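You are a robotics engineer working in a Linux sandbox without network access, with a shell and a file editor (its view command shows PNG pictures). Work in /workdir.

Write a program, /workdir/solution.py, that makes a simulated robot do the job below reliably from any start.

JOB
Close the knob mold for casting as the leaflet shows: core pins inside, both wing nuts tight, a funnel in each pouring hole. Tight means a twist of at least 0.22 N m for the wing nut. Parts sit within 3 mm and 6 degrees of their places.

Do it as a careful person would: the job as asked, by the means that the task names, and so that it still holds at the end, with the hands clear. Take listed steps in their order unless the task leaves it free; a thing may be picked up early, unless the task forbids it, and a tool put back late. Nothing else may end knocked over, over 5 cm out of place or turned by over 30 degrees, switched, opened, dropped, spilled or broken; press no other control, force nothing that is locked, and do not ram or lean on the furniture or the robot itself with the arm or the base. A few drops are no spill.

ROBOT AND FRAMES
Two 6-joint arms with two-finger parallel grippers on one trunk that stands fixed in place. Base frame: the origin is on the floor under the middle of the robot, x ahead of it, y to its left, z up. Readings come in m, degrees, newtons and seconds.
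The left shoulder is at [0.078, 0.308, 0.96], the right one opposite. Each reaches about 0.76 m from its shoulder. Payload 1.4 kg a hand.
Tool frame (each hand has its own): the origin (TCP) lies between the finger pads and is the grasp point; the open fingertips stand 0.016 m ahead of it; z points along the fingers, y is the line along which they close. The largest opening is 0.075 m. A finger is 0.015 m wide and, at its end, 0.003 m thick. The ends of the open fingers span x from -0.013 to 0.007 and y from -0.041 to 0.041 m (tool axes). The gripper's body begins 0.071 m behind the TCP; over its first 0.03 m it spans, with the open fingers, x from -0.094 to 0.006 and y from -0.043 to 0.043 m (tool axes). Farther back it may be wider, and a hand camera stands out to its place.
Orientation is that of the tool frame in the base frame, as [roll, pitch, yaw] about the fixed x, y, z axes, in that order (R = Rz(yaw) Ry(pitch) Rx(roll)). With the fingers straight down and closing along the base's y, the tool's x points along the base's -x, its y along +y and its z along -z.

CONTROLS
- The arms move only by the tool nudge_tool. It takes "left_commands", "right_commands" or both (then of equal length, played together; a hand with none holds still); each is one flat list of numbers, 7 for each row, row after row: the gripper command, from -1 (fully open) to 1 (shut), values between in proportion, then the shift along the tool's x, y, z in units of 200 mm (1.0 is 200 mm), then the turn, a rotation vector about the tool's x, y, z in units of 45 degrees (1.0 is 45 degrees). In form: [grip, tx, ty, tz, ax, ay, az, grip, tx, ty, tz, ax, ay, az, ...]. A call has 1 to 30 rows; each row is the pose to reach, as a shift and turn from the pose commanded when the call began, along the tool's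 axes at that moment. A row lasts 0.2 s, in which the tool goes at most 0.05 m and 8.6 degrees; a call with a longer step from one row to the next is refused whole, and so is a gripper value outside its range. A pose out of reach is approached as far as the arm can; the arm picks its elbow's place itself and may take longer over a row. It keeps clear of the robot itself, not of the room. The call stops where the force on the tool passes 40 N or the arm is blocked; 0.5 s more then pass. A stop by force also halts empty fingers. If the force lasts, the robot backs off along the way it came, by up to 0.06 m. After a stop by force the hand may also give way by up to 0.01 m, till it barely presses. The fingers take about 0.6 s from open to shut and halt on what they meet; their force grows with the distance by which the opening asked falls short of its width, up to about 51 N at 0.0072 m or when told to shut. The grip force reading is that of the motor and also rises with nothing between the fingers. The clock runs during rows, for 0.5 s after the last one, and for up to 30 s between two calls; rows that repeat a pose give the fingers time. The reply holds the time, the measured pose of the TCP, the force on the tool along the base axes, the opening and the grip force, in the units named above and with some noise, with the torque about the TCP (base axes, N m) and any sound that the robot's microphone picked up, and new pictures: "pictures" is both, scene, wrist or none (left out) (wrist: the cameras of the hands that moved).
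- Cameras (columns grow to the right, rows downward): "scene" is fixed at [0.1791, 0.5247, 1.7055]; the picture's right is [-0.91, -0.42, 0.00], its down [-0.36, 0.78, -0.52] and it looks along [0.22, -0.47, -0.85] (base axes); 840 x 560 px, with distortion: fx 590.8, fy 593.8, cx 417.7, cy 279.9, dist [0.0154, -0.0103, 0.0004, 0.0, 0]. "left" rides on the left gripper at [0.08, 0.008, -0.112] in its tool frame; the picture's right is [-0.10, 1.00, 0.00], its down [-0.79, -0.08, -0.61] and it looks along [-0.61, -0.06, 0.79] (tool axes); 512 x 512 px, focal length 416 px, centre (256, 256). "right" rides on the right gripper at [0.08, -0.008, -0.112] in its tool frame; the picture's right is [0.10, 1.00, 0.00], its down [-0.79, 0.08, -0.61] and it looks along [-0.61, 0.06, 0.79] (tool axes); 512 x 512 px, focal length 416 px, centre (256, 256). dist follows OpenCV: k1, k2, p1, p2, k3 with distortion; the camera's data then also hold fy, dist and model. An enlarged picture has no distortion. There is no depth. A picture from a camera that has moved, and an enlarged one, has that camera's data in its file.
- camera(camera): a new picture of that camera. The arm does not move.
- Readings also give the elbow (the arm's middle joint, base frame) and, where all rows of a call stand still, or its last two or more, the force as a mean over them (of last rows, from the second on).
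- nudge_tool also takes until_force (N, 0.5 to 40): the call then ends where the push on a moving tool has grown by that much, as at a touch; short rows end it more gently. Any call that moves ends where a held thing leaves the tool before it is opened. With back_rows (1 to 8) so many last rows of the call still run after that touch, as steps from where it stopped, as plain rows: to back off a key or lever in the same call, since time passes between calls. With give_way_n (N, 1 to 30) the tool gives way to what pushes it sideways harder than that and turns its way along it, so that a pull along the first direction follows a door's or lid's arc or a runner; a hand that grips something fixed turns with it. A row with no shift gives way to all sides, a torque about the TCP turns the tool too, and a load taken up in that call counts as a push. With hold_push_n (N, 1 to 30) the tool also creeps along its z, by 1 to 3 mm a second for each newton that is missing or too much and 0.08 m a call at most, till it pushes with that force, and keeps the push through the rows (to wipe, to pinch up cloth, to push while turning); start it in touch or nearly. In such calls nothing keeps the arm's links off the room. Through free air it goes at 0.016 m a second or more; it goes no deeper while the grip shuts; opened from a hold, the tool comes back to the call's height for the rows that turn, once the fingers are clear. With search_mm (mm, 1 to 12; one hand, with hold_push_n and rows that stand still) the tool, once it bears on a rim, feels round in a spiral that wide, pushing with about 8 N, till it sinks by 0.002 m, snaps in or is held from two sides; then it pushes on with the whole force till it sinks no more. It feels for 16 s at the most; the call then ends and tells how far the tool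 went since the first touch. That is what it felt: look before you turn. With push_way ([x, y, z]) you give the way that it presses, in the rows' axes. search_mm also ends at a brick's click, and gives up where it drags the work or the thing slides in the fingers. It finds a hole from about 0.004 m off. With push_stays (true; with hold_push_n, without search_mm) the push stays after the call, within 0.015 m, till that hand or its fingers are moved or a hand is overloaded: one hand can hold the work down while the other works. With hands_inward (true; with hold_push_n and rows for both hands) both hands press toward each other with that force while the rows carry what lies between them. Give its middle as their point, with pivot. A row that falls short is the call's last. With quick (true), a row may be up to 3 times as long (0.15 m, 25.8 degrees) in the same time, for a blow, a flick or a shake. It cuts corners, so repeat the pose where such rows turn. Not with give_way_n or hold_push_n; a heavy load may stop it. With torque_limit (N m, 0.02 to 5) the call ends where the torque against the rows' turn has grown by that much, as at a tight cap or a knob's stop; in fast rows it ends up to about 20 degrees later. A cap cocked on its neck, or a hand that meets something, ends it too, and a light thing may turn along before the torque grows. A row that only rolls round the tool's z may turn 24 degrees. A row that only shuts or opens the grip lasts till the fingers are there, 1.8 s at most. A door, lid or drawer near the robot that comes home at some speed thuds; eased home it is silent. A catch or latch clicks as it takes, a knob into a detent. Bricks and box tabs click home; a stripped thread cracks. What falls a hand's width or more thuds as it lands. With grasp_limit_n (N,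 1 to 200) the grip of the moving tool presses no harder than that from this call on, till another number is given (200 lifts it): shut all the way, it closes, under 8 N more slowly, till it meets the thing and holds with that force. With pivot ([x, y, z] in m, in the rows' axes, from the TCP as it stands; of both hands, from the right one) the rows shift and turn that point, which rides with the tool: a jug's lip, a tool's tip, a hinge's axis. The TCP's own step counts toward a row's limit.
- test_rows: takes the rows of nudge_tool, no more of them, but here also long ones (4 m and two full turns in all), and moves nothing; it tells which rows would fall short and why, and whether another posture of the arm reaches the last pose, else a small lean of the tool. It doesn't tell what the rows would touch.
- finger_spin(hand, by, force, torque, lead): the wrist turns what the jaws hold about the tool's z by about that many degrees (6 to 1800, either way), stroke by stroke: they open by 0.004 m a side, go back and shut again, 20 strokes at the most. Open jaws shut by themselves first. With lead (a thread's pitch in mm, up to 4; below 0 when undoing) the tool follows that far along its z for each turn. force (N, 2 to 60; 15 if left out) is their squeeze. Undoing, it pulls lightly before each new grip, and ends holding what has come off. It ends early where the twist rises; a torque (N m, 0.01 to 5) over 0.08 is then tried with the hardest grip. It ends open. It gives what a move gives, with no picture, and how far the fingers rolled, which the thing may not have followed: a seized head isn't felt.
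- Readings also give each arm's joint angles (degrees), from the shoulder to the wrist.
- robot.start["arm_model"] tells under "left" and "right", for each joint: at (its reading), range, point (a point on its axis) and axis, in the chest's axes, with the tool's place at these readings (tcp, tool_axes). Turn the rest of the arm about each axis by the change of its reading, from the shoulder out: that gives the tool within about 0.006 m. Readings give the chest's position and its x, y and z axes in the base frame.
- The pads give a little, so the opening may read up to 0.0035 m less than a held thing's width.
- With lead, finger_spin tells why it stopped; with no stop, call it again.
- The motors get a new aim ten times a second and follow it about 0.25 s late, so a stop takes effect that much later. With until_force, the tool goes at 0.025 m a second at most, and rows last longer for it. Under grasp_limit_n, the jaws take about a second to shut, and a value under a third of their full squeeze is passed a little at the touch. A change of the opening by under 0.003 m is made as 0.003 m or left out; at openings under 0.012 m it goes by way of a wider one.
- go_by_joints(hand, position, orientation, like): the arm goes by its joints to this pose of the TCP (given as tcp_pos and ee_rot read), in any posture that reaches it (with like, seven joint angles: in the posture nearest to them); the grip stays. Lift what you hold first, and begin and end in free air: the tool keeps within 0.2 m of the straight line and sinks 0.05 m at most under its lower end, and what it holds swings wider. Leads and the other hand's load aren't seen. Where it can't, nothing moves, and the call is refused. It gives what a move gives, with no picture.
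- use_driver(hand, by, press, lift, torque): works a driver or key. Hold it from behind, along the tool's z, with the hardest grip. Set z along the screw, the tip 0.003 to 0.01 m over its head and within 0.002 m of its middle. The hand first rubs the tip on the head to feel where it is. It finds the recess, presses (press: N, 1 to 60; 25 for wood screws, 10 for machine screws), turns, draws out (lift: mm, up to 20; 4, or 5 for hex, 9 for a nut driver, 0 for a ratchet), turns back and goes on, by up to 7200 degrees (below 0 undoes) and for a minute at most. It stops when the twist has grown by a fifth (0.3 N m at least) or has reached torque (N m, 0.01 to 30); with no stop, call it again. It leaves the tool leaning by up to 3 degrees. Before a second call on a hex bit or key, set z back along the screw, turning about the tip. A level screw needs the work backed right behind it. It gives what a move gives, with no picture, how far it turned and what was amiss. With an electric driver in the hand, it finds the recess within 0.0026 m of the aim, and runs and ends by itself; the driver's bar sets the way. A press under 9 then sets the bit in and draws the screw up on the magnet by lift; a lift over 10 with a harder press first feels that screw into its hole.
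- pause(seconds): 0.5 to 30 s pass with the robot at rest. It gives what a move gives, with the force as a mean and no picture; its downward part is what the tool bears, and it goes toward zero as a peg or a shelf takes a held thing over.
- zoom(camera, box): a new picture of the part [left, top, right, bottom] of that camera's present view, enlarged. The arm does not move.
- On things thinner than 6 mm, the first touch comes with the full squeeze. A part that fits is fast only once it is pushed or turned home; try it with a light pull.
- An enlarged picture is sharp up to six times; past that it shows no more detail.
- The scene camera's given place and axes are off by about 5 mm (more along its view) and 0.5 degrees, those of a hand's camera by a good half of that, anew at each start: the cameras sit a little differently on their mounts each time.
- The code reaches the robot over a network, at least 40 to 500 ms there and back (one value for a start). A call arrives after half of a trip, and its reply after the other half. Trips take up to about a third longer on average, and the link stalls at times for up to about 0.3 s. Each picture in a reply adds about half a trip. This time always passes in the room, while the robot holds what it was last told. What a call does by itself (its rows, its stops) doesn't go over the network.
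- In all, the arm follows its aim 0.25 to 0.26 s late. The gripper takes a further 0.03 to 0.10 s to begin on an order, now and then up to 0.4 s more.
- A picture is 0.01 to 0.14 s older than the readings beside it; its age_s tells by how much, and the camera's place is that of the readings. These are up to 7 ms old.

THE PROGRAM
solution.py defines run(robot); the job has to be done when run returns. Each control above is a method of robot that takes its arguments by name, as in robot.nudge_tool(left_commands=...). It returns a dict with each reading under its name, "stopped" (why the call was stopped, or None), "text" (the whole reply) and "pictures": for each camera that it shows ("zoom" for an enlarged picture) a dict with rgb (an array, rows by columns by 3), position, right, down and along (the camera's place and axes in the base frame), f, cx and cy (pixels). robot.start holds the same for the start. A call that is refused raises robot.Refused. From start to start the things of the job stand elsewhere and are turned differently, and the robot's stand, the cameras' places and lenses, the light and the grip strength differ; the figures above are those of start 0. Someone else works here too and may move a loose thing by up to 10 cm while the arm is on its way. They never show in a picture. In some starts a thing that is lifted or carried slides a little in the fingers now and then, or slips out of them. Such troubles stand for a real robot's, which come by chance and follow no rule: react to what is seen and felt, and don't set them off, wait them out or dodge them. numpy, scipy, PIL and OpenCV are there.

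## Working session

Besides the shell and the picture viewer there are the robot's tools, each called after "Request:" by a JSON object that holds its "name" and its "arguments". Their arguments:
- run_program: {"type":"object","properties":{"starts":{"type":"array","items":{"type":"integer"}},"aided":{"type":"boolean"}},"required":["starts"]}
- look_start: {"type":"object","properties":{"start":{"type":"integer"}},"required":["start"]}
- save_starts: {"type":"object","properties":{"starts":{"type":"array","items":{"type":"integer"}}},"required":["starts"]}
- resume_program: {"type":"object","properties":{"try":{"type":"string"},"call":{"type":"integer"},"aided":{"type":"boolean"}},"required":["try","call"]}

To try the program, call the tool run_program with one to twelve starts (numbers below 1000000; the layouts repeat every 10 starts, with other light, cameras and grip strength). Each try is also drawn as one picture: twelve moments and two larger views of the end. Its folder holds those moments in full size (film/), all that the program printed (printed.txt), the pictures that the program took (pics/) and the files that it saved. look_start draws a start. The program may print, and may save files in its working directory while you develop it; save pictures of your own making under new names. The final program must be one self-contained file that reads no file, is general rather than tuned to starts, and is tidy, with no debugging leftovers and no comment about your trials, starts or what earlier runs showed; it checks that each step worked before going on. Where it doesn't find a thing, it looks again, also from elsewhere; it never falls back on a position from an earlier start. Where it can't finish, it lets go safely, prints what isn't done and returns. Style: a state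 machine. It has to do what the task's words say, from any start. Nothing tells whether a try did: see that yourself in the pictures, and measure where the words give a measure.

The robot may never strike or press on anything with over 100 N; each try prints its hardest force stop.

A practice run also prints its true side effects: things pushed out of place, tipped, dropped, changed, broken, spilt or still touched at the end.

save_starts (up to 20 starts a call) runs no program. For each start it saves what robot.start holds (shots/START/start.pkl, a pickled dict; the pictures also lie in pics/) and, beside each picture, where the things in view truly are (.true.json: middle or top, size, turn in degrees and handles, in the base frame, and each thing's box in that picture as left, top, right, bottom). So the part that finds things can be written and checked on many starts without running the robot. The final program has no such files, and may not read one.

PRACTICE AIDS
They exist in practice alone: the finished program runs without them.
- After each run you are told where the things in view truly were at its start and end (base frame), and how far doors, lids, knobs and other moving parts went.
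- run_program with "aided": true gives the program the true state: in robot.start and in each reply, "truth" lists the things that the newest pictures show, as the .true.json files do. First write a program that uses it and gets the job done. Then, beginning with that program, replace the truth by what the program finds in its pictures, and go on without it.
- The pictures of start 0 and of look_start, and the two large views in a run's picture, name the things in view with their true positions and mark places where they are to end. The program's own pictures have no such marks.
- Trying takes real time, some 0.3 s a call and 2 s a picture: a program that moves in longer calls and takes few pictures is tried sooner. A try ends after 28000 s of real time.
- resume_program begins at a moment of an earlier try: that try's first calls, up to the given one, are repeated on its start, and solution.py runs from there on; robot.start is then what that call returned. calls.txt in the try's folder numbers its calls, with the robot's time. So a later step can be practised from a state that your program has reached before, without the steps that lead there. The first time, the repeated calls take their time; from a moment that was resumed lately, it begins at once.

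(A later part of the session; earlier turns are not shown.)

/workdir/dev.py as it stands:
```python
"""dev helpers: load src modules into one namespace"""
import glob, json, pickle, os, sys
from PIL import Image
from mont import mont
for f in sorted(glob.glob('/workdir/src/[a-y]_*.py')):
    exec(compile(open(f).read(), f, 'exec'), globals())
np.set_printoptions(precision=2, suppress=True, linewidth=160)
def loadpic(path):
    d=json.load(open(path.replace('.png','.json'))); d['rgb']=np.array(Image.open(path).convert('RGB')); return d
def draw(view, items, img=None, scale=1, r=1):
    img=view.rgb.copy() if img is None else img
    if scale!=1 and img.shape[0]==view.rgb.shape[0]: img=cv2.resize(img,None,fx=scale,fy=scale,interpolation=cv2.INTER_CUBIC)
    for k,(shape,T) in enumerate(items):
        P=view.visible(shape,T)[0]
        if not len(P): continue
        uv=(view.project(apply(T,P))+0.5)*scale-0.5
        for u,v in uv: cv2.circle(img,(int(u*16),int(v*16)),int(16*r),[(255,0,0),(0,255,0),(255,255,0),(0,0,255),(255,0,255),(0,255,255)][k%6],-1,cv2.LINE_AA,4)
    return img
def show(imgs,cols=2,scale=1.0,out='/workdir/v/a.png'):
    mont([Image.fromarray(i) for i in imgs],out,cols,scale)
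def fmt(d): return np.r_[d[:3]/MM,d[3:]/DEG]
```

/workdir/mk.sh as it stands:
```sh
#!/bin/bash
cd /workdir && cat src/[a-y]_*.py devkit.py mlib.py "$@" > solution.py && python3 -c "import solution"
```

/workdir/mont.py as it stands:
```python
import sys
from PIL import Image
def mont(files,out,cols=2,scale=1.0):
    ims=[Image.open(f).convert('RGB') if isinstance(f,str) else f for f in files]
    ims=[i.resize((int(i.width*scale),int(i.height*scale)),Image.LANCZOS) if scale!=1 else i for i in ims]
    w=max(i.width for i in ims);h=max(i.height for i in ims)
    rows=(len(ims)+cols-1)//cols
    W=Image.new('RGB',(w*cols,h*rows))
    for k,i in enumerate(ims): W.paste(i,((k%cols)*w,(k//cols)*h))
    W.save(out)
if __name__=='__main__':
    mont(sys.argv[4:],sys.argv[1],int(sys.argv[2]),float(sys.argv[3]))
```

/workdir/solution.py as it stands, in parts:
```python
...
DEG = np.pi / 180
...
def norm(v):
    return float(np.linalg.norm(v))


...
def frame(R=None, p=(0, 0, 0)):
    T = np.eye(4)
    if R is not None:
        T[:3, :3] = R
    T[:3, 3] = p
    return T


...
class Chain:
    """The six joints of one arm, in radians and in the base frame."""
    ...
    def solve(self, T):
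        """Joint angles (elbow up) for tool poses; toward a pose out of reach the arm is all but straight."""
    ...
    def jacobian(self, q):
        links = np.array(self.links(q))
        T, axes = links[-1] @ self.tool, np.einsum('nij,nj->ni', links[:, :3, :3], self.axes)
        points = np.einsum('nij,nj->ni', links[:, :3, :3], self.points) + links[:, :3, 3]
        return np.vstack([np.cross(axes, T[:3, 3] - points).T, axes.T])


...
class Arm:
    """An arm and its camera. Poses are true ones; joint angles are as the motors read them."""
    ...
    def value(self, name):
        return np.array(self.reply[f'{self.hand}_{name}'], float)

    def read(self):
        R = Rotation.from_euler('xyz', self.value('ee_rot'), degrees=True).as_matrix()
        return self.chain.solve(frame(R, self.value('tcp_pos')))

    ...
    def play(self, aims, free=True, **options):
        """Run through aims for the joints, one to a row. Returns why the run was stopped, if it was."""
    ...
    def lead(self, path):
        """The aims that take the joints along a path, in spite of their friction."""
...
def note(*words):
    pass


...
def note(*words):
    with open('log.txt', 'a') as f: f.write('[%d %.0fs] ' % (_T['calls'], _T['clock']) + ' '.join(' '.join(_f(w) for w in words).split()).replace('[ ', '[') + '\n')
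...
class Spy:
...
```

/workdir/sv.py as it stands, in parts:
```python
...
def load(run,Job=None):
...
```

```bash
cd /workdir && grep -n -E '^\[(2[5-9][0-9]|30[0-2]) ' runs/044_start60/log.txt | cut -c1-220 | tail -40; sed -n '286,300p' runs/044_start60/calls.txt | cut -c1-260; head -30 runs/044_start60/printed.txt | cut -c1-200
```

```text
186:[264 628s] >> TAKE
187:[266 653s] spot wing nut 0.735 216 [1. 2. -2.5 0.4 -3.4 0.9]
188:[266 653s] approach [0.3 1.9 -2.5 0.4 -3.4 0.9] lean 8.78
189:[269 659s] closed 0.0158 50.7 [0.6 -0.5 -0.4 -0.1 -0.1 -0.2]
190:[271 660s] load 0.85 154 2.02 [-0.5 -0.2 3.7 0.9 -2.3 1.8]
191:[271 660s] plan wing nut left 0.0454 True w 0.0166 lean put 7.46 part tilt 0.371
192:[271 660s] >> INSERT
193:[275 670s] mold 0.85 1087 [-1. -3.4 -2. -0.3 0.8 -0.4]
194:[276 670s] stud 0.641 88 [0.1 0.3 -0. -0. -0. 0. ]
195:[279 676s] gauge [5. -1. 5.4 0.2 0. 0.2] [5.0, -2.2, 6.6]
196:[282 681s] hover [-0.4 -0.5 3.4 0.1 0.8 0.1]
197:[285 685s] hover [-0.5 -0.2 5.4 -0.1 -0. -0.1]
198:[286 690s] down [-0.4 0.9 -0.7 0. 0.2 0.1] [5.2, -2.6, 3.7]
199:[287 691s] seat [-0.2 2.5 -0.3 -0. -0.1 0.2] [2.6, -2.1, 1.1]
200:[292 695s] PLACED wing nut 0.773 217 [-1.1 -0.4 1.9 -0.6 -1.3 0.8]
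201:[292 695s] colour wing nut 0
202:[292 695s] >> CHOOSE
203:[292 695s] >> SCREW
204:[293 702s] <nudge_tool> {} stopped in row 16 (left hand): the force on the tool passed its limit at 40 N (the readings are from after the stop); the commanded pose is now the measured one
205:[294 703s] <nudge_tool> {} stopped in row 2 (left hand): the force on the tool passed its limit at 40 N (the readings are from after the stop); the commanded pose is now the measured one
206:[294 703s] SETBACK SCREW the arm was stopped on its way
207:[294 703s] >> RECOVER
208:[295 705s] <nudge_tool> {} stopped in row 2 (left hand): the force on the tool passed its limit at 40 N (the readings are from after the stop); the commanded pose is now the measured one
209:[295 705s] >> CHOOSE
210:[295 705s] >> AUDIT
211:[296 706s] <nudge_tool> {} stopped in row 3 (left hand): the force on the tool passed its limit at 40 N (the readings are from after the stop); the commanded pose is now the measured one
212:[297 708s] <nudge_tool> {} stopped in row 2 (left hand): the force on the tool passed its limit at 40 N (the readings are from after the stop); the commanded pose is now the measured one
213:[297 708s] SETBACK AUDIT the arm was stopped on its way
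214:[297 708s] >> RECOVER
215:[298 710s] <nudge_tool> {} stopped in row 2 (left hand): the force on the tool passed its limit at 40 N (the readings are from after the stop); the commanded pose is now the measured one
216:[298 710s] >> CHOOSE
217:[298 710s] >> AUDIT
218:[299 711s] <nudge_tool> {} stopped in row 3 (left hand): the force on the tool passed its limit at 40 N (the readings are from after the stop); the commanded pose is now the measured one
219:[300 713s] <nudge_tool> {} stopped in row 2 (left hand): the force on the tool passed its limit at 40 N (the readings are from after the stop); the commanded pose is now the measured one
220:[300 713s] SETBACK AUDIT the arm was stopped on its way
221:[300 713s] >> RECOVER
222:[301 714s] <nudge_tool> {} stopped in row 2 (left hand): the force on the tool passed its limit at 40 N (the readings are from after the stop); the commanded pose is now the measured one
223:[301 714s] >> CHOOSE
224:[301 714s] >> AUDIT
225:[302 716s] <nudge_tool> {} stopped in row 4 (left hand): the force on the tool passed its limit at 40 N (the readings are from after the stop); the commanded pose is now the measured one
286 689.6 s nudge_tool
287 691.0 s nudge_tool
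288 692.1 s nudge_tool
289 693.4 s nudge_tool
290 694.8 s nudge_tool
291 695.2 s camera
292 695.9 s zoom
293 702.1 s nudge_tool
294 703.4 s nudge_tool
295 704.9 s nudge_tool
296 706.5 s nudge_tool
297 708.1 s nudge_tool
298 709.5 s nudge_tool
299 711.2 s nudge_tool
300 712.8 s nudge_tool
Not done: 1 x wing nut not in place, 2 x funnel not in place, wing nuts not tight. Last trouble: the arm was stopped on its way.
```

```bash
cd /workdir && cat src/g_arm.py; cat devkit.py
```

```text
# ---------------------------------------------------------------- one arm

class Setback(Exception):
    """A step did not work out."""


class Arm:
    """An arm and its camera. Poses are true ones; joint angles are as the motors read them."""

    MOUNTS = {'left': ((-28.45, -31.38, 91.8), (80.3, 7.9, -111.6)),
              'right': ((-30.56, -27.78, 81.12), (80.3, -7.9, -111.0))}
    SWING = np.array([1.3, 2.0, 1.8, 1.8, 1.8, 1.8]) * DEG       # enough to take up a joint's friction and play
    STIFFNESS = np.array([80, 80, 80, 10, 10, 10])               # N m to the radian

    def __init__(self, robot, hand):
        self.robot, self.hand = robot, hand
        self.chain = Chain(robot.start, hand)
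        self.reply = robot.start
        self.errors = np.zeros(12)      # joint offsets, shift of the foot, turn of the tool
        self.mount = frame(rot(np.array(self.MOUNTS[hand][0]) * DEG), np.array(self.MOUNTS[hand][1]) * MM)
        self.aim = self.read()          # the joints as last commanded
        self.friction = np.array([0.25, 0.7, 0.55, 0.42, 0.42, 0.42]) * DEG     # how far a motor trails its aim
        self.droop, self.droop_gain = np.zeros(6), np.full(6, 0.5)              # and how far it is off besides
        self.grip = -1.0
        self.load = None                # the thing in the fingers, and its pose in the tool's frame

    # -- readings

    def value(self, name):
        return np.array(self.reply[f'{self.hand}_{name}'], float)

    def read(self):
        R = Rotation.from_euler('xyz', self.value('ee_rot'), degrees=True).as_matrix()
        return self.chain.solve(frame(R, self.value('tcp_pos')))

    def opening(self):
        return float(self.value('opening'))

    def pose(self, q=None):
        q, e = self.read() if q is None else q, self.errors
        return shift(*e[6:9]) @ self.chain.pose(q + e[:6]) @ frame(rot(e[9:]))

    def joints(self, T):
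        e = self.errors
        return self.chain.solve(shift(*-e[6:9]) @ T @ frame(rot(-e[9:]))) - e[:6]

    def room(self, T, opening=0.05):
        """How far (radians) the arm is from a joint's limit, or from meeting the robot, at each pose."""
        q = self.joints(T)
        limits = np.minimum(self.chain.room(q), self.chain.room(q + self.errors[:6]))
        return np.minimum(limits, np.minimum(self.chain.clearance(q, T) - 0.085, self.chain.headroom(q, opening)) / 0.15)

    # -- pictures

    def picture(self, points=None, least=96):
        """A picture from the hand, enlarged to the given points; the hand itself is noted as being in the way."""
        T = self.pose()
        camera = T @ self.mount
        box = None
        if points is not None:
            whole = View(self.robot.start['pictures'][self.hand], camera)
            pixels = np.clip(whole.project(points), 0, 511)
            side = float(np.clip(np.ptp(pixels, axis=0).max(), least, 512))
            corner = np.clip((pixels.min(0) + pixels.max(0) - side) / 2, 0, 512 - side)
            box = [int(v) for v in (*corner, *(corner + side))] if side < 440 else None
        if box:
            view = View(self.robot.zoom(camera=self.hand, box=box)['pictures']['zoom'], camera)
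        else:
            view = View(self.robot.camera(camera=self.hand)['pictures'][self.hand], camera)
        view.screens.append((self, gripper_solids(self.opening()), T, 1.0 * MM))
        return view

    # -- motion

    def follow(self, motor, aim):
        """Where the motors come to stand for an aim."""
        return np.clip(motor, aim - self.droop - self.friction, aim - self.droop + self.friction)

    def send(self, steps, **options):
        """One call, with a row for each step (a pose in the frame of the tool as last commanded)."""
        rows = [(self.grip, *(step[:3, 3] / 0.2), *(rotvec(step[:3, :3]) / (45 * DEG))) for step in steps]
        self.reply = self.robot.nudge_tool(**{f'{self.hand}_commands': np.ravel(rows).tolist()}, **options)
        if self.load and 'left the tool' in (self.reply['stopped'] or ''):
            self.lost_track()
            raise Setback(f'the {self.load[0].kind.name} slipped out of the fingers')
        return self.reply['stopped']

    def play(self, aims, free=True, **options):
        """Run through aims for the joints, one to a row. Returns why the run was stopped, if it was."""
        rows, last = [], self.aim
        pace = 3 if options.get('quick') else 1
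        for q in aims:
            way = gap(self.chain.pose(q), self.chain.pose(last)) / pace
            count = int(max(1, np.ceil(norm(way[:3]) / 0.045), np.ceil(norm(way[3:]) / (8 * DEG))))
            rows += [last + (q - last) * (i + 1) / count for i in range(count)]
            last = q
        motor, side = self.read(), np.zeros(6)
        for first in range(0, len(rows), 30):
            back = inv(self.chain.pose(self.aim))
            stopped = self.send([back @ self.chain.pose(q) for q in rows[first:first + 30]], **options)
            if stopped or 'out of reach' in self.reply['text']:
                self.lost_track()
                return stopped or 'out of reach'
            for self.aim in rows[first:first + 30]:
                before, motor = motor, self.follow(motor, self.aim)
                side = np.where(motor != before, np.sign(motor - before), side)
        if free:
            miss = np.abs(side) * (motor - self.read())
            self.droop += self.droop_gain * miss
            self.friction = np.clip(self.friction + 0.12 * side * miss * (self.droop_gain < 0.3), 0.1 * DEG, 1.5 * DEG)
            self.droop_gain = np.where(side != 0, np.maximum(0.55 * self.droop_gain, 0.2), self.droop_gain)
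        return None

    def lost_track(self):
        self.aim = self.read()
        self.droop_gain = np.full(6, 0.9)

    def lead(self, path):
        """The aims that take the joints along a path, in spite of their friction."""
        motor, aim, aims = self.read(), self.aim, []
        for q in path:
            aim = np.where(np.abs(q - motor) > 0.04 * DEG, q + self.droop + np.sign(q - motor) * self.friction, aim)
            motor = self.follow(motor, aim)
            aims.append(aim)
        return aims

    def sides(self, T):
        """The way that each joint turns on the way down to a pose; idle ones turn so as to undo each other."""
        q = self.joints(T)
        down, jacobian = q - self.joints(raised(T, 0.02)), self.chain.jacobian(q)
        sides = np.where(down < 0, -1.0, 1.0)
        sides[[0, 4, 5]] = 1, -np.sign(jacobian[:3, 0] @ jacobian[:3, 4]), 1
        return sides

    def stroke(self, T, sides, height=20 * MM, **options):
        """Swing up and come down to a pose, with each joint coming from its side: this repeats closely."""
        q, over = self.joints(T), self.joints(raised(T, height))
        path = [over - sides * self.SWING] * 2 + [over - sides * self.SWING / 2, over, (over + q) / 2, q]
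        rise = self.lead([over, over]) if self.pose()[2, 3] < T[2, 3] + height / 2 else []
        return self.play(rise + [p + self.droop + sides * self.friction for p in path], **options)

    def bear(self, T, force):
        """Go to a pose and push down there with a force."""
        q = self.joints(T)
        return self.play([self.lead([q])[0] - force * self.chain.jacobian(q)[2] / self.STIFFNESS], free=False)

    def line(self, a, b, step=25 * MM):
        """Joint angles along the straight line between two poses, without the first."""
        way = gap(b, a)
        count = int(max(1, np.ceil(norm(way[:3]) / step), np.ceil(norm(way[3:]) / (5 * DEG))))
        return list(self.joints(np.array([moved(a, way * (i + 1) / count) for i in range(count)])))

    def glide(self, T, step=25 * MM, **options):
        return self.play(self.lead(self.line(self.pose(), T, step)), **options)

    def reach(self, T, within=1.0 * MM, tries=3):
        """Glide to a pose in free air, and again while it is missed."""
        for _ in range(tries):
            if self.glide(T, 12 * MM):
                return False
            if norm(gap(self.pose(), T)[:3]) < within:
                return True
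        return False

    def set_opening(self, opening, **options):
        self.grip = float(np.clip(1 - 2 * opening / 0.075, -1, 1))
        return self.play([self.aim], free=False, **options)


def calibrate(arms, sightings, landmark):
    """Fit the arms' errors and a level landmark's place to sightings (arm, joints, pose in the camera's frame).

    Returns the landmark's pose and how badly each sighting fits."""
    doubt = np.r_[np.tile(np.r_[np.full(6, 2 * DEG), 5 * MM, 5 * MM, 12 * MM, np.full(3, 0.7 * DEG)], len(arms)), 1, 1, 1]

    def misses(x):
        for arm, errors in zip(arms, x[:-3].reshape(-1, 12)):
            arm.errors = errors
        place = moved(landmark, np.r_[x[-3:-1], 0, 0, 0, x[-1]])
        return np.array([gap(arm.pose(q) @ arm.mount @ seen, place) for arm, q, seen in sightings]) \
            / np.repeat([1.5 * MM, 0.35 * DEG], 3)

    x = np.r_[np.concatenate([arm.errors for arm in arms]), 0, 0, 0]
    for tolerance in (1e4, 1e4, 4, 4, 4):
        miss = misses(x)
        slope = np.stack([(misses(x + 1e-5 * e) - miss) / 1e-5 for e in np.eye(len(x))], -1)
        weight = (1 + (miss ** 2).mean(1) / tolerance) ** -0.5
        A, b = (slope * weight[:, None, None]).reshape(-1, len(x)), (miss * weight[:, None]).ravel()
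        x = x - np.linalg.solve(A.T @ A + np.diag(doubt ** -2.0), A.T @ b + x / doubt ** 2)
    return moved(landmark, np.r_[x[-3:-1], 0, 0, 0, x[-1]]), np.sqrt((misses(x) ** 2).mean(1))


# ---- development only
import pickle
from PIL import Image
np.set_printoptions(precision=2, suppress=True, linewidth=200)
_T = {'n': 0, 'robot': None, 'calls': 0, 'clock': 0}
def _f(w):
    if isinstance(w, np.ndarray) and w.shape == (6,) and np.abs(w).max() < 3.2 and np.abs(w[:3]).max() < 0.12: return str(np.r_[w[:3] / MM, w[3:] / DEG].round(1))
    if isinstance(w, (float, np.floating)): return '%.3g' % w
    return str(w)
def note(*words):
    with open('log.txt', 'a') as f: f.write('[%d %.0fs] ' % (_T['calls'], _T['clock']) + ' '.join(' '.join(_f(w) for w in words).split()).replace('[ ', '[') + '\n')
def trace(tag, view, items):
    img = view.rgb.copy()
    for k, (shape, T) in enumerate(items):
        keep = view.screens; view.screens = [s for s in keep if not isinstance(s[0], Thing)]
        W = apply(T, view.visible(shape, T)[0]); view.screens = keep
        for u, v in view.project(W): cv2.circle(img, (int(u * 16), int(v * 16)), 13, [(255, 0, 0), (0, 255, 0), (255, 255, 0), (0, 0, 255), (255, 0, 255), (0, 255, 255)][k % 6], -1, cv2.LINE_AA, 4)
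    _T['n'] += 1
    Image.fromarray(img).save('t%04d_%03d_%s.jpg' % (_T['calls'], _T['n'], tag), quality=88)
class Spy:
    def __init__(s, robot): s.r = robot; s.start = robot.start; s.Refused = robot.Refused; s.truth = robot.start.get('truth'); _T['robot'] = s; record('start', {}, robot.start)
    def __getattr__(s, name):
        def call(**k):
            r = getattr(s.r, name)(**k); _T['calls'] += 1; _T['clock'] = r.get('clock', _T['clock']); s.last = r
            if r.get('truth'): s.truth = r['truth']
            record(name, k, r)
            extra = [l for l in r['text'].split('\n') if not any(l.startswith(p) for p in ('clock', 'left_', 'right_', 'chest', 'head pan', 'left joints', 'right joints', 'stops so far'))] if name not in ('camera', 'zoom') else []
            if r.get('stopped') or extra: note('   <%s>' % name, {a: b for a, b in k.items() if 'commands' not in a}, ' / '.join(extra)[:300])
            return r
        return call
KN = {'pink mold half': PINK, 'teal mold half': TEAL, 'clamp plate': PLATE, 'core pin': PIN, 'small funnel': FUNNEL, 'wing nut': NUT, 'clamp base': BASE}
def thing_of(e):
    k = KN[e['name']]; T = turn(EZ, e['yaw'] * DEG) @ turn(EX, e['tilt'] * DEG); T[:3, 3] = np.array(e['centre']) - T[:3, :3] @ k.middle; return Thing(k, T)
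def from_truth(cell, L):
    b = [e for e in L if 'base' in e['name']][0]['centre']
    cell.board = Thing(BOARD, shift(b[0] + 0.01, b[1], MAT_Z))
    cell.things = [thing_of(e) for e in L if e['name'] in KN] + [cell.board, Thing(LEAFLET, shift(b[0] + 0.22, b[1], TABLE_Z))]
    cell.base = [t for t in cell.things if t.kind is BASE][0]; cell.base.pose[2, 3] = MAT_Z
def truth_of(name):
    return [(np.array(e['centre']) / MM).round(1).tolist() + [e.get('yaw'), e.get('tilt')] for e in _T['robot'].truth if name in e['name']]
def saved_layout():
    import os, re
    return pickle.load(open('/workdir/layouts.pkl', 'rb'))[int(re.search(r'start(\d+)', os.getcwd()).group(1)) % 10]
def record(name, k, r):
    if _T.get('replay'): return
    r = dict(r); r['pictures'] = {c: {**p, 'rgb': cv2.imencode('.png', np.ascontiguousarray(p['rgb']), [cv2.IMWRITE_PNG_COMPRESSION, 1])[1]} for c, p in (r.get('pictures') or {}).items()}
    with open('tape.pkl', 'ab') as f: pickle.dump((name, k, r), f)
```

```bash
cd /workdir && cat > tp.py <<'EOF'
import pickle,sys,numpy as np
def tape(d):
    out=[]
    with open(d+'/tape.pkl','rb') as f:
        while True:
            try: n,k,r=pickle.load(f)
            except EOFError: break
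            out.append((n,k,{a:b for a,b in r.items() if a!='pictures'}))
    return out
if __name__=='__main__':
    t=tape('runs/'+sys.argv[1]); a,b=int(sys.argv[2]),int(sys.argv[3])
    for i in range(a,b+1):
        n,k,r=t[i]
        h='left' if 'left_commands' in k or k.get('camera')=='left' else 'right'
        if n!='nudge_tool':
            print(i,n); continue
        print(i,h[0],len(k[h+'_commands'])//7,'g%.2f'%k[h+'_commands'][0],np.round(np.array(r[h+'_tcp_pos'])*1000,1).tolist(),r[h+'_ee_rot'],'F',r[h+'_ft_force'],'T',r[h+'_wrist_torque'],'o',r[h+'_opening'],r[h+'_finger_force'],(r['stopped'] or '')[:40], r[h+'_joint angles'] if len(sys.argv)>4 else '')
EOF
python3 tp.py 044_start60 286 300 j
```

```text
286 l 8 g1.00 [527.2, 103.6, 863.6] [172.9, 8.4, 60.6] F [5.2, -2.6, 3.7] T [-0.02, 0.13, -0.02] o 0.0158 50.6  [24.8, 50.8, 0.0, 57.4, 65.3, 81.1, -93.5]
287 l 2 g1.00 [527.3, 105.3, 864.1] [172.6, 8.3, 60.7] F [2.6, -2.1, 1.1] T [0.14, 0.26, 0.04] o 0.0158 51.5  [24.6, 50.1, 0.0, 58.6, 64.5, 81.2, -93.6]
288 l 1 g1.00 [526.8, 105.2, 863.8] [172.6, 8.4, 60.7] F [1.5, 0.1, 0.0] T [0.04, 0.17, 0.0] o 0.0158 51.8  [24.6, 50.0, 0.0, 58.9, 64.3, 81.1, -93.6]
289 l 1 g0.18 [526.9, 105.2, 864.4] [172.6, 8.4, 60.7] F [-3.1, 1.2, -0.4] T [-0.01, 0.0, -0.02] o 0.0308 0.1  [24.6, 50.0, 0.0, 58.8, 64.4, 81.1, -93.6]
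290 l 2 g0.18 [528.2, 103.8, 916.2] [171.5, 8.2, 60.5] F [-7.3, 3.8, -1.5] T [-0.05, 0.0, -0.03] o 0.0308 0.0  [24.8, 49.3, 0.0, 48.4, 74.4, 81.2, -93.6]
291 camera
292 zoom
293 l 20 g0.31 [559.5, 93.7, 877.7] [176.3, 18.5, 138.2] F [-13.1, 5.7, -5.3] T [-0.06, -0.05, -0.03] o 0.0257 0.1 stopped in row 16 (left hand): the force [23.1, 62.1, 0.0, 33.5, 65.6, 87.6, -17.7]
294 l 2 g0.31 [560.3, 91.7, 872.7] [176.4, 18.7, 138.2] F [8.2, -5.3, 1.2] T [-0.01, -0.04, -0.02] o 0.0257 0.0 stopped in row 2 (left hand): the force  [23.3, 62.0, 0.0, 34.8, 64.3, 87.6, -17.6]
295 l 2 g0.31 [555.4, 93.4, 882.9] [176.6, 18.0, 138.2] F [-8.5, 2.6, -2.0] T [-0.03, -0.04, 0.01] o 0.0257 0.0 stopped in row 2 (left hand): the force  [23.3, 61.9, 0.0, 32.7, 67.3, 87.6, -17.6]
296 l 14 g0.31 [556.5, 91.1, 860.7] [177.1, 17.0, 138.1] F [0.5, -0.6, 0.3] T [0.0, 0.02, 0.06] o 0.0257 0.0 stopped in row 3 (left hand): the force  [23.5, 63.9, 0.0, 33.7, 65.3, 87.5, -17.7]
297 l 2 g0.31 [560.5, 88.4, 872.7] [176.7, 18.7, 138.0] F [0.6, -0.8, -1.5] T [-0.01, -0.03, 0.0] o 0.0257 0.0 stopped in row 2 (left hand): the force  [23.5, 63.2, 0.0, 32.5, 65.5, 87.3, -17.5]
298 l 2 g0.31 [561.4, 87.1, 874.6] [176.5, 19.2, 137.8] F [7.5, -2.6, 0.0] T [-0.05, -0.03, -0.01] o 0.0257 0.1 stopped in row 2 (left hand): the force  [23.6, 62.8, 0.0, 32.9, 64.9, 87.3, -17.5]
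299 l 14 g0.31 [553.9, 91.0, 863.5] [177.5, 16.8, 138.2] F [-2.9, 1.1, -1.8] T [0.0, -0.07, -0.01] o 0.0257 0.0 stopped in row 3 (left hand): the force  [23.5, 63.6, 0.0, 33.6, 66.0, 87.1, -17.5]
300 l 2 g0.31 [556.0, 89.4, 871.2] [177.3, 17.7, 138.1] F [-4.9, 1.8, -1.3] T [-0.03, -0.04, -0.02] o 0.0257 0.0 stopped in row 2 (left hand): the force  [23.5, 63.4, 0.0, 32.4, 66.5, 87.0, -17.5]
```

View /workdir/runs/044_start60/film.png

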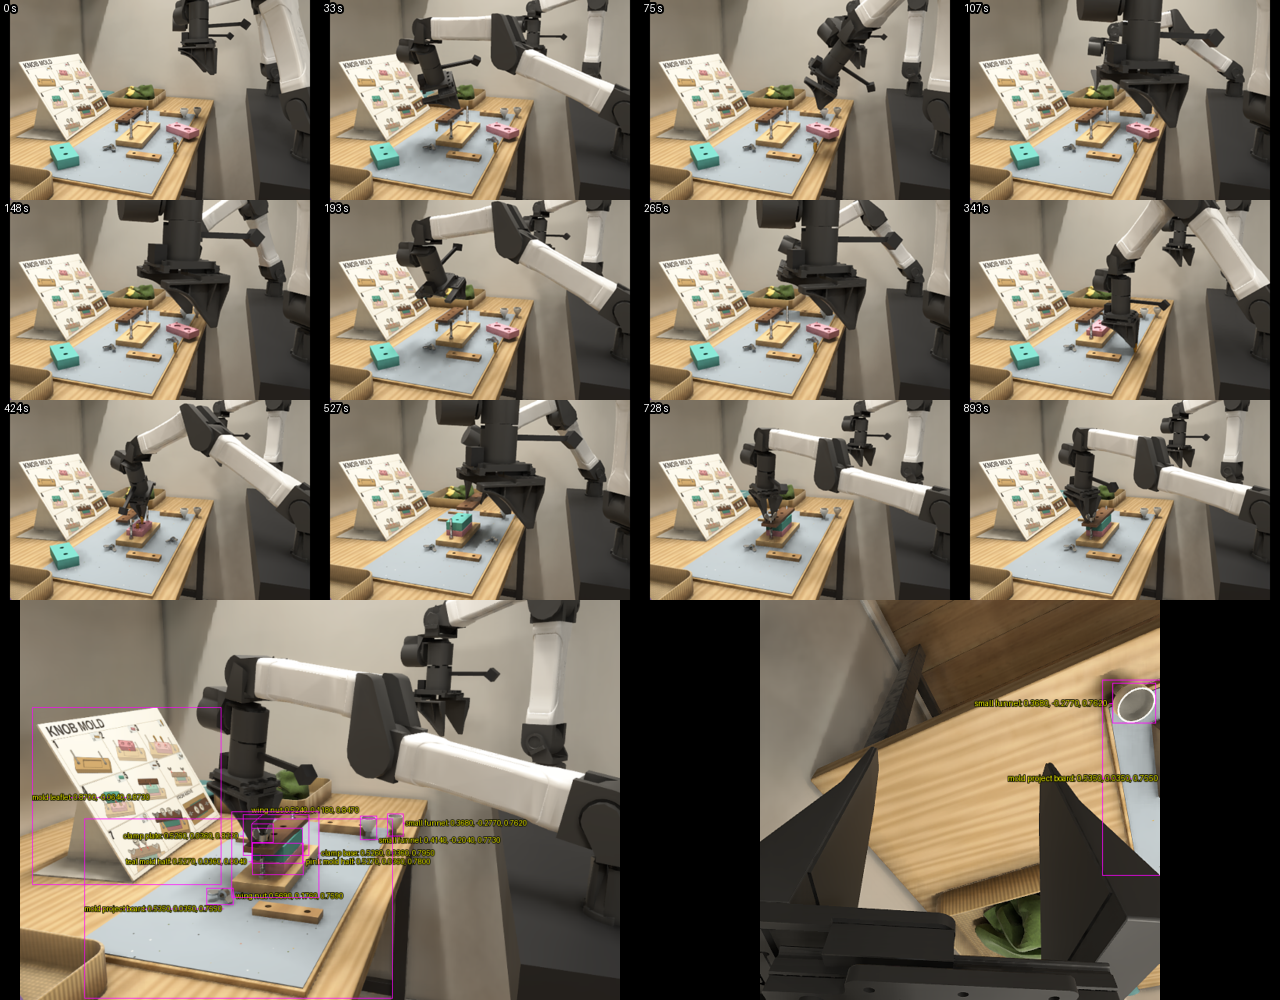

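```bash
cd /workdir && cat src/f_kin.py; cat lay2.py | head -40; for s in 63 66 68 69; do grep -h "passed its limit" runs/044_start$s/log.txt | cut -c1-120; done
```

```text
# ---------------------------------------------------------------- arm kinematics

class Chain:
    """The six joints of one arm, in radians and in the base frame."""

    USED = [0, 1, 3, 4, 5, 6]

    def __init__(self, start, hand):
        model = start['arm_model'][hand]
        chest = frame(np.array(start['chest axes'], float).T, start['chest position'])
        self.at = np.array(model['at'])[self.USED] * DEG
        self.range = np.array(model['range'])[self.USED] * DEG
        self.points = apply(chest, np.array(model['point'])[self.USED])
        self.axes = unit(np.array(model['axis'])[self.USED] @ chest[:3, :3].T)
        self.twists = np.zeros((6, 4, 4))
        self.twists[:, :3, :3] = np.cross(np.eye(3), self.axes[:, None])
        self.twists[:, :3, 3] = np.cross(self.points, self.axes)
        U, _, V = np.linalg.svd(np.array(model['tool_axes'], float).T)
        self.tool = chest @ frame(U @ V, model['tcp'])
        foot, shoulder, elbow, wrist = self.points[:4]
        self.foot = np.array([foot[0], foot[1], shoulder[2]])
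        self.lead = norm((shoulder - foot)[:2])
        self.upper, self.fore = norm(elbow - shoulder), norm(wrist - elbow)
        cross = self.points[4] + self.axes[4] * np.dot(self.points[5] - self.points[4], self.axes[4])
        self.neck = norm(cross - wrist)
        self.cross = apply(inv(self.tool), cross)
        self.signs = np.array([np.sign(self.axes[0][2]), 1, 1, 1, 0, -np.sign(self.axes[5] @ self.tool[:3, 2])])
        self.signs[4] = np.sign(self.axes[4] @ np.cross(self.tool[:3, 2], self.axes[3]))
        self.zero = np.zeros(6)
        self.zero = wrap(self.at - self.solve(self.tool))

    def links(self, q):
        """How each joint's link has moved from where the model has it."""
        angle = (q - self.at)[..., None, None]
        turns = np.eye(4) + np.sin(angle) * self.twists + (1 - np.cos(angle)) * (self.twists @ self.twists)
        return list(accumulate(np.moveaxis(turns, -3, 0), np.matmul))

    def pose(self, q):
        return self.links(q)[-1] @ self.tool

    def solve(self, T):
        """Joint angles (elbow up) for tool poses; toward a pose out of reach the arm is all but straight."""
        x, z = T[..., :3, 0], T[..., :3, 2]
        cross = T[..., :3, :3] @ self.cross + T[..., :3, 3] - self.foot
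        bearing = np.arctan2(cross[..., 1], cross[..., 0])
        out = np.stack([np.cos(bearing), np.sin(bearing), 0 * bearing], -1)
        side = np.cross(EZ, out)
        lean = np.arcsin(np.clip((z * side).sum(-1), -1, 1))
        dip = np.arctan2((z * out).sum(-1), z[..., 2]) % (2 * np.pi)
        r = (cross * out).sum(-1) - self.neck * np.sin(dip) - self.lead
        h = cross[..., 2] - self.neck * np.cos(dip)
        fold = (r * r + h * h - self.upper ** 2 - self.fore ** 2) / (2 * self.upper * self.fore)
        bend = np.arccos(np.clip(fold, -1, np.cos(8 * DEG)))
        lift = np.arctan2(r, h) - np.arctan2(self.fore * np.sin(bend), self.upper + self.fore * np.cos(bend))
        back = unit(np.cross(side, z))
        roll = np.arctan2((np.cross(x, back) * z).sum(-1), (x * back).sum(-1))
        return np.stack([bearing, lift, bend, dip - lift - bend, lean, roll], -1) * self.signs + self.zero

    def room(self, q):
        """How far (radians) the tightest joint is from its limit; a straight elbow counts as a limit."""
        room = np.minimum(q - self.range[:, 0], self.range[:, 1] - q).min(-1)
        return np.minimum(room, 0.5 * (q[..., 2] - self.zero[2] - 14 * DEG))

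    def clearance(self, q, T):
        """How far the hand's camera, heel and tips stay from the middle line of the arm's own foot and upper arm."""
        bearing, lift = np.moveaxis(((q - self.zero) * self.signs)[..., :2], -1, 0)
        upper = np.stack([np.sin(lift) * np.cos(bearing), np.sin(lift) * np.sin(bearing), np.cos(lift)], -1)
        gaps = []
        for point in ((0.08, 0, -0.112), (-0.08, 0, -0.085), (0, 0, 0)):
            p = T[..., :3, :3] @ point + T[..., :3, 3] - self.foot
            for way, length in ((upper, self.upper), (-EZ, 0.1)):
                along = np.clip((p * way).sum(-1, keepdims=True), 0, length)
                gaps.append(np.linalg.norm(p - along * way, axis=-1))
        return np.min(gaps, axis=0)

    def headroom(self, q, opening):
        """How far the fingers and the gripper's body stay from the zone that the robot keeps clear round its stand."""
        points = [(x * MM, side * (opening / 2 + thick * MM), z * MM, 1)
                  for z, *ends, thick in FINGER_CUTS for x in ends for side in (-1, 1)]
        world = points @ np.swapaxes(self.pose(q), -1, -2)
        return np.maximum(world[..., 0] - STAND_X - 10 * MM, world[..., 2] - STAND_Z - 28 * MM).min(-1)

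    def jacobian(self, q):
        links = np.array(self.links(q))
        T, axes = links[-1] @ self.tool, np.einsum('nij,nj->ni', links[:, :3, :3], self.axes)
        points = np.einsum('nij,nj->ni', links[:, :3, :3], self.points) + links[:, :3, 3]
        return np.vstack([np.cross(axes, T[:3, 3] - points).T, axes.T])
from sv import *
import dev, sv
dev.note=lambda *w:None
LF={0:(.244,-.12,6),1:(.24,-.09,4),2:(.222,-.06,-3),3:(.236,-.01,2),4:(.228,-.05,-4),5:(.186,.02,1),6:(.244,-.03,5),7:(.212,-.1,7),8:(.216,.06,0),9:(.194,.09,-2)}
def ideal(i,upto=None):
    cell,views,true=load(RUNS[i],Fitter)
    for a in cell.arms: a.errors=np.zeros(12)
    L=LAY[i]; lf=LF[i]
    b=[e for e in L if 'base' in e['name']][0]['centre']; cell.base.pose=shift(b[0],b[1],MAT_Z)@turn(EZ,np.pi/2); cell.place_board(shift(b[0]+.01,b[1]))
    cell.leaflet.pose=cell.board.pose@shift(lf[0],lf[1],TABLE_Z-MAT_Z)@turn(EZ,lf[2]*DEG)
    cell.things+=[thing_of(e) for e in L if e['name'] in KN and 'base' not in e['name']]
    for k in PARTS[:PARTS.index(upto) if upto else 0]:
        for t in [t for t in cell.things if t.kind is k]:
            t.seat=cell.free_seats(k)[0]; t.seat=raised(t.seat,-0.0075*(k is NUT)); t.pose=cell.base.pose@t.seat
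    return cell
[954 1620s] <nudge_tool> {} stopped in row 1 (left hand): the force on the tool passed its limit at 40 N (the readings a
[317 759s] <nudge_tool> {} stopped in row 3 (left hand): the force on the tool passed its limit at 40 N (the readings ar
[184 407s] <nudge_tool> {} stopped in row 3 (left hand): the force on the tool passed its limit at 40 N (the readings ar
[372 984s] <nudge_tool> {} stopped in row 3 (left hand): the force on the tool passed its limit at 40 N (the readings ar
[1019 2293s] <nudge_tool> {} stopped in row 1 (left hand): the force on the tool passed its limit at 40 N (the readings 
[1046 2328s] <nudge_tool> {} stopped in row 3 (left hand): the force on the tool passed its limit at 40 N (the readings 
```

```bash
cd /workdir && cat > an1.py <<'EOF'
from tp import *
from solution import *
np.set_printoptions(precision=2,suppress=True,linewidth=200)
for s in range(60,70):
    t=tape('runs/044_start%d'%s)
    start=t[0][2]
    for h in('left','right'):
        ch=Chain(start,h); rows=[]
        for i,(n,k,r) in enumerate(t):
            if n=='nudge_tool' and h+'_commands' in k:
                R=Rotation.from_euler('xyz',r[h+'_ee_rot'],degrees=True).as_matrix()
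                q=ch.solve(frame(R,r[h+'_tcp_pos']))
                if r[h+'_tcp_pos'][2]>0.89:
                    tau=ch.jacobian(q).T@np.r_[r[h+'_ft_force'],r[h+'_wrist_torque']]
                    rows.append(np.r_[tau,(q[2]-ch.zero[2])/DEG,norm(r[h+'_ft_force'])])
                if r['stopped'] and 'force' in r['stopped'] and not(s==60 and i>294): print('   stop',i,h,'bend %.1f'%((q[2]-ch.zero[2])/DEG),r[h+'_tcp_pos'],r[h+'_ft_force'])
        rows=np.array(rows)
        print(s,h,len(rows),'zero %.1f'%(ch.zero[2]/DEG),'tau90',np.percentile(np.abs(rows[:,:6]),95,axis=0),'minbend %.1f'%rows[:,6].min(),'maxF %.1f'%rows[:,7].max(), ch.upper.round(3),ch.fore.round(3))
EOF
OMP_NUM_THREADS=1 python3 an1.py
```

```text
   stop 293 left bend 19.9 [0.5595, 0.0937, 0.8777] [-13.1, 5.7, -5.3]
   stop 294 left bend 20.8 [0.5603, 0.0917, 0.8727] [8.2, -5.3, 1.2]Traceback (most recent call last):
  File "/workdir/an1.py", line 18, in <module>
    print(s,h,len(rows),'zero %.1f'%(ch.zero[2]/DEG),'tau90',np.percentile(np.abs(rows[:,:6]),95,axis=0),'minbend %.1f'%rows[:,6].min(),'maxF %.1f'%rows[:,7].max(), ch.upper.round(3),ch.fore.round(3))
                                                                                                                                                                     ^^^^^^^^^^^^^^
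AttributeError: 'float' object has no attribute 'round'
```

```bash
cd /workdir && sed -i 's/, ch.upper.round(3),ch.fore.round(3))/)/' an1.py && OMP_NUM_THREADS=1 python3 an1.py
```

```text
   stop 293 left bend 19.9 [0.5595, 0.0937, 0.8777] [-13.1, 5.7, -5.3]
   stop 294 left bend 20.8 [0.5603, 0.0917, 0.8727] [8.2, -5.3, 1.2]
60 left 40 zero 13.8 tau90 [0.97 1.19 1.99 1.48 0.27 0.27] minbend 19.9 maxF 9.2
60 right 30 zero 13.7 tau90 [0.97 0.79 1.58 1.27 0.26 0.29] minbend 32.9 maxF 6.7
61 left 119 zero 13.7 tau90 [0.75 0.91 1.91 1.51 0.28 0.29] minbend 15.2 maxF 9.2
61 right 118 zero 13.7 tau90 [0.84 0.61 1.34 0.96 0.26 0.24] minbend 34.9 maxF 7.3
62 left 106 zero 13.8 tau90 [0.79 0.74 1.5  1.17 0.27 0.24] minbend 32.2 maxF 8.5
62 right 83 zero 13.8 tau90 [1.03 0.73 1.68 1.22 0.22 0.29] minbend 33.9 maxF 9.5
   stop 954 left bend 27.7 [0.4209, 0.0112, 0.8513] [1.5, -0.6, 0.2]
63 left 46 zero 13.8 tau90 [0.73 0.75 1.19 0.89 0.23 0.18] minbend 37.7 maxF 7.7
63 right 33 zero 13.8 tau90 [1.   0.77 1.62 1.37 0.21 0.28] minbend 26.6 maxF 7.3
64 left 104 zero 13.8 tau90 [0.95 1.06 1.79 1.4  0.27 0.29] minbend 22.8 maxF 9.7
64 right 96 zero 13.7 tau90 [0.92 0.93 1.59 1.55 0.25 0.29] minbend 13.8 maxF 8.1
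65 left 247 zero 13.8 tau90 [0.86 0.81 1.63 1.25 0.22 0.28] minbend 28.8 maxF 9.1
65 right 185 zero 13.8 tau90 [0.78 0.76 1.53 1.1  0.24 0.26] minbend 33.2 maxF 8.2
   stop 317 left bend 131.0 [0.263, 0.2063, 0.7618] [-0.4, 0.0, 1.8]
66 left 42 zero 13.8 tau90 [0.72 0.61 1.18 0.78 0.26 0.19] minbend 47.2 maxF 6.2
66 right 17 zero 13.8 tau90 [0.85 0.75 1.61 1.27 0.2  0.25] minbend 8.0 maxF 6.1
67 left 57 zero 13.8 tau90 [0.73 0.94 1.6  1.21 0.17 0.19] minbend 37.2 maxF 5.8
67 right 35 zero 13.8 tau90 [0.57 0.93 1.37 0.96 0.2  0.19] minbend 28.2 maxF 5.0
   stop 184 left bend 135.4 [0.2532, 0.0548, 0.7651] [-0.4, 0.2, -0.6]
68 left 43 zero 13.8 tau90 [0.69 0.59 1.34 0.89 0.24 0.18] minbend 60.5 maxF 5.1
68 right 21 zero 13.8 tau90 [0.72 1.07 1.54 1.42 0.23 0.2 ] minbend 32.1 maxF 6.9
   stop 372 left bend 111.0 [0.2985, -0.002, 0.7796] [-0.1, -1.0, -0.1]
   stop 1019 left bend 78.3 [0.4192, 0.1135, 0.8465] [0.3, -0.3, 1.9]
   stop 1046 left bend 28.0 [0.408, -0.0575, 0.8525] [3.2, -3.1, 2.7]
69 left 55 zero 13.8 tau90 [0.63 1.12 1.93 1.68 0.25 0.23] minbend 16.8 maxF 10.8
69 right 44 zero 13.8 tau90 [0.61 0.8  1.3  1.07 0.2  0.2 ] minbend 37.0 maxF 5.8
```

```bash
cd /workdir && ls runs/044_start60/film/ && ls runs/044_start60/pics | tail -8 && ls runs/044_start60/*.jpg | tail -8
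```

```text
00_0s.png
01_33s.png
02_75s.png
03_107s.png
04_148s.png
05_193s.png
06_265s.png
07_341s.png
08_424s.png
09_527s.png
10_728s.png
11_893s.png
411_left.json
411_left.png
413_left.json
413_left.png
415_left.json
415_left.png
417_left.json
417_left.png
runs/044_start60/t0266_074_spot.jpg
runs/044_start60/t0271_075_load.jpg
runs/044_start60/t0275_076_look.jpg
runs/044_start60/t0276_077_stud.jpg
runs/044_start60/t0279_078_look.jpg
runs/044_start60/t0282_079_look.jpg
runs/044_start60/t0285_080_look.jpg
runs/044_start60/t0292_081_placed.jpg
```

```bash
cd /workdir && python3 mont.py v/a.png 3 1 runs/044_start60/film/10_728s.png runs/044_start60/t0292_081_placed.jpg runs/044_start60/pics/417_left.png; python3 - <<'EOF'
from tp import *
t=tape('runs/044_start60')
for i in (293,294,295): print(t[i][2]['text'][:1500],'\n')
print(np.array(t[293][1]['left_commands']).reshape(-1,7).round(3))
print(np.array(t[294][1]['left_commands']).reshape(-1,7).round(3))
EOF
```

```text
clock: 702.1
left_tcp_pos: [0.5595, 0.0937, 0.8777]
left_ee_rot: [176.3, 18.5, 138.2]
left_ft_force: [-13.1, 5.7, -5.3]
left_wrist_torque: [-0.06, -0.05, -0.03]
left_opening: 0.0257
left_finger_force: 0.1
left_joint angles: [23.1, 62.1, 0.0, 33.5, 65.6, 87.6, -17.7]
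left_elbow: [0.2931, 0.1999, 1.084]
right_tcp_pos: [0.2638, -0.4138, 0.9738]
right_ee_rot: [-180.0, 1.6, 147.2]
right_ft_force: [0.7, 0.0, -0.7]
right_wrist_torque: [0.0, -0.04, -0.01]
right_opening: 0.0748
right_finger_force: 0.1
right_joint angles: [-29.7, -0.3, 0.0, 106.0, 72.7, 90.1, 3.1]
right_elbow: [0.076, -0.3091, 1.2241]
left joints allow a turn about the tool's z of: [100.0, -140.0]
chest position: [-0.0001, 0.0002, 0.9601]
chest axes: [[1.0, 0.0, 0.0], [0.0, 1.0, 0.0], [0.0, 0.0, 1.0]]
stops so far: 1, the hardest at 40 N
stopped in row 16 (left hand): the force on the tool passed its limit at 40 N (the readings are from after the stop); the commanded pose is now the measured one 

clock: 703.4
left_tcp_pos: [0.5603, 0.0917, 0.8727]
left_ee_rot: [176.4, 18.7, 138.2]
left_ft_force: [8.2, -5.3, 1.2]
left_wrist_torque: [-0.01, -0.04, -0.02]
left_opening: 0.0257
left_finger_force: 0.0
left_joint angles: [23.3, 62.0, 0.0, 34.8, 64.3, 87.6, -17.6]
left_elbow: [0.2931, 0.1999, 1.084]
right_tcp_pos: [0.2639, -0.4138, 0.9738]
right_ee_rot: [180.0, 1.5, 147.2]
right_ft_force: [-0.6, -0.2, 0.5]
right_wrist_torque: [0.02, -0.01, 0.0]
right_opening: 0.0748
right_finger_force: 0.1
right_joint angles: [-29.7, -0.3, 0.0, 106.0, 72.7, 90.1, 3.1]
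right_elbow: [0.076, -0.3091, 1.2241]
left joints allow a turn about the tool's z of: [100.0, -140.0]
chest position: [-0.0001, 0.0002, 0.9601]
chest axes: [[1.0, 0.0, 0.0], [0.0, 1.0, 0.0], [0.0, 0.0, 1.0]]
stops so far: 2, the hardest at 40 N
stopped in row 2 (left hand): the force on the tool passed its limit at 40 N (the readings are from after the stop); the commanded pose is now the measured one 

clock: 704.9
left_tcp_pos: [0.5554, 0.0934, 0.8829]
left_ee_rot: [176.6, 18.0, 138.2]
left_ft_force: [-8.5, 2.6, -2.0]
left_wrist_torque: [-0.03, -0.04, 0.01]
left_opening: 0.0257
left_finger_force: 0.0
left_joint angles: [23.3, 61.9, 0.0, 32.7, 67.3, 87.6, -17.6]
left_elbow: [0.2919, 0.2001, 1.084]
right_tcp_pos: [0.2639, -0.4138, 0.9738]
right_ee_rot: [180.0, 1.5, 147.2]
right_ft_force: [0.2, -0.8, -0.8]
right_wrist_torque: [-0.02, 0.0, 0.0]
right_opening: 0.0748
right_finger_force: 0.1
right_joint angles: [-29.7, -0.3, 0.0, 106.0, 72.7, 90.1, 3.1]
right_elbow: [0.076, -0.3091, 1.2241]
left joints allow a turn about the tool's z of: [100.0, -140.0]
chest position: [-0.0001, 0.0002, 0.9601]
chest axes: [[1.0, 0.0, 0.0], [0.0, 1.0, 0.0], [0.0, 0.0, 1.0]]
stops so far: 3, the hardest at 40 N
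stopped in row 2 (left hand): the force on the tool passed its limit at 40 N (the readings are from after the stop); the commanded pose is now the measured one 

[[ 3.070e-01 -6.000e-03  7.000e-03 -4.100e-02 -5.000e-03  0.000e+00
   1.000e-03]
 [ 3.070e-01  2.100e-02 -5.000e-03 -4.600e-02 -1.000e-02  2.600e-02
  -1.450e-01]
 [ 3.070e-01  3.200e-02 -1.400e-02 -4.800e-02 -1.700e-02  3.700e-02
  -2.770e-01]
 [ 3.070e-01  4.000e-02 -2.300e-02 -4.900e-02 -2.500e-02  4.700e-02
  -4.100e-01]
 [ 3.070e-01  4.600e-02 -3.200e-02 -4.900e-02 -3.400e-02  5.700e-02
  -5.420e-01]
 [ 3.070e-01  5.000e-02 -4.000e-02 -5.000e-02 -4.500e-02  6.500e-02
  -6.750e-01]
 [ 3.070e-01  5.100e-02 -4.800e-02 -4.900e-02 -5.600e-02  7.400e-02
  -8.070e-01]
 [ 3.070e-01  5.100e-02 -5.500e-02 -4.800e-02 -6.800e-02  8.100e-02
  -9.400e-01]
 [ 3.070e-01  4.900e-02 -6.100e-02 -4.700e-02 -8.200e-02  8.700e-02
  -1.072e+00]
 [ 3.070e-01  4.600e-02 -6.500e-02 -4.500e-02 -9.600e-02  9.300e-02
  -1.205e+00]
 [ 3.070e-01  4.100e-02 -6.800e-02 -4.300e-02 -1.110e-01  9.700e-02
  -1.337e+00]
 [ 3.070e-01  3.600e-02 -6.900e-02 -4.000e-02 -1.280e-01  1.000e-01
  -1.470e+00]
 [ 3.070e-01  2.900e-02 -6.900e-02 -3.600e-02 -1.450e-01  1.020e-01
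  -1.602e+00]
 [ 3.070e-01  2.100e-02 -6.700e-02 -3.200e-02 -1.630e-01  1.030e-01
  -1.735e+00]
 [ 3.070e-01  1.300e-02 -6.200e-02 -2.800e-02 -1.830e-01  1.030e-01
  -1.867e+00]
 [ 3.070e-01  5.000e-03 -5.600e-02 -2.300e-02 -2.030e-01  1.010e-01
  -1.999e+00]
 [ 3.070e-01 -3.000e-03 -4.800e-02 -1.800e-02 -2.240e-01  9.800e-02
  -2.131e+00]
 [ 3.070e-01 -3.000e-03 -4.800e-02 -1.800e-02 -2.240e-01  9.800e-02
  -2.131e+00]
 [ 3.070e-01  1.000e-02 -1.700e-02  3.800e-02 -2.380e-01  8.400e-02
  -2.129e+00]
 [ 3.070e-01  1.300e-02 -2.100e-02  6.200e-02 -2.430e-01  7.900e-02
  -2.129e+00]]
[[ 0.307 -0.01   0.001 -0.059  0.005  0.015 -0.001]
 [ 0.307 -0.017 -0.    -0.13   0.005  0.015 -0.001]]
```

View /workdir/v/a.png

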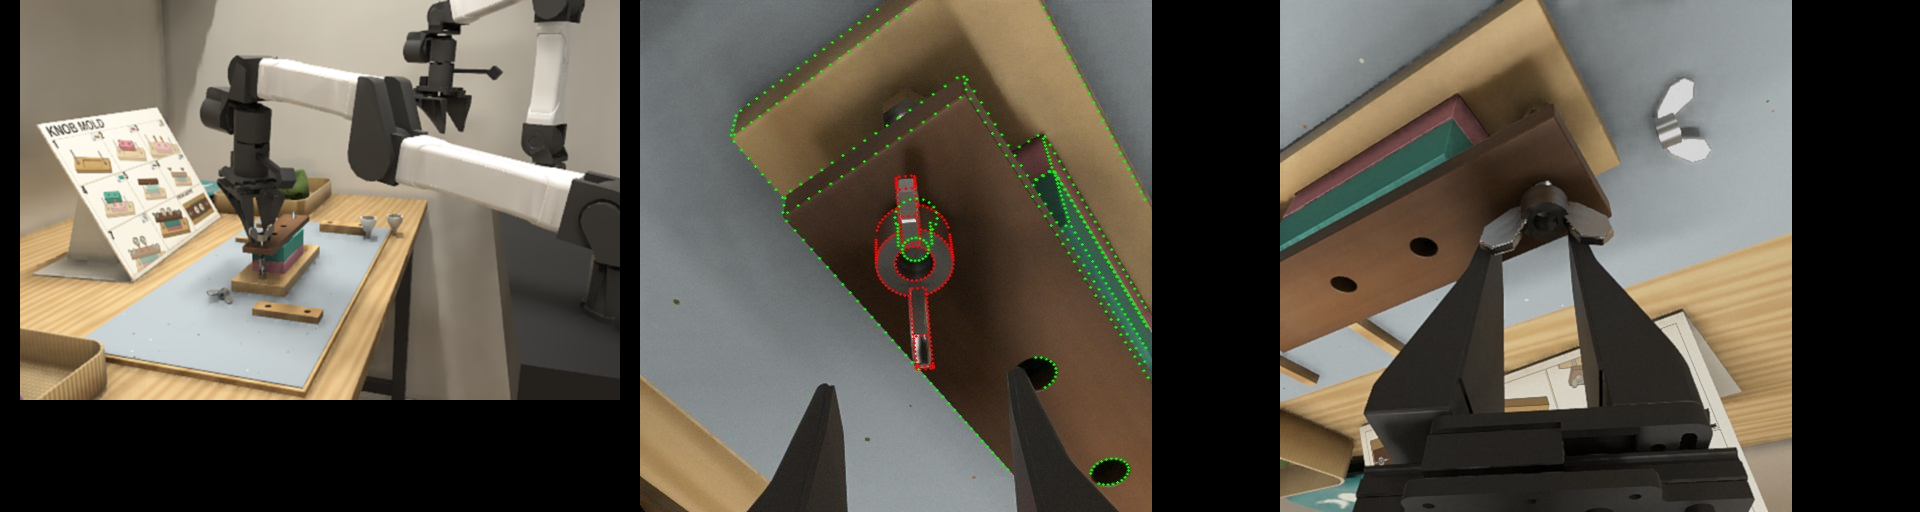

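```bash
cd /workdir && cp solution.py sol_044.py && cat > x_sing.py <<'EOF'
def run(robot):
    robot=Spy(robot)
    arm=Arm(robot,'left'); z=arm.chain.zero
    def q_at(bend,lift=55):
        q=np.array([0,lift+(20-bend)/2,bend+13.8,0,0,0])*DEG
        q0=arm.read(); q[0]=0; q[4]=q0[4]; q[5]=0
        q[3]=(179.5-18)*DEG-q[1]-q[2]
        return q
    for speed in (3,1.2):
      for b in (32,28,24,20,16,12,8):
        arm.play(arm.lead(list(np.linspace(arm.read(),q_at(50,48),8))))
        path=list(np.linspace(q_at(50,48),q_at(b,48),int((50-b)/speed)+2))
        st=arm.play(arm.lead(path))
        note(speed,b,'bend',(arm.read()[2]-z[2])/DEG,arm.value('tcp_pos'),arm.value('ft_force'),st and st[:30])
EOF
./mk.sh x_sing.py
```

```text
(no output)
```

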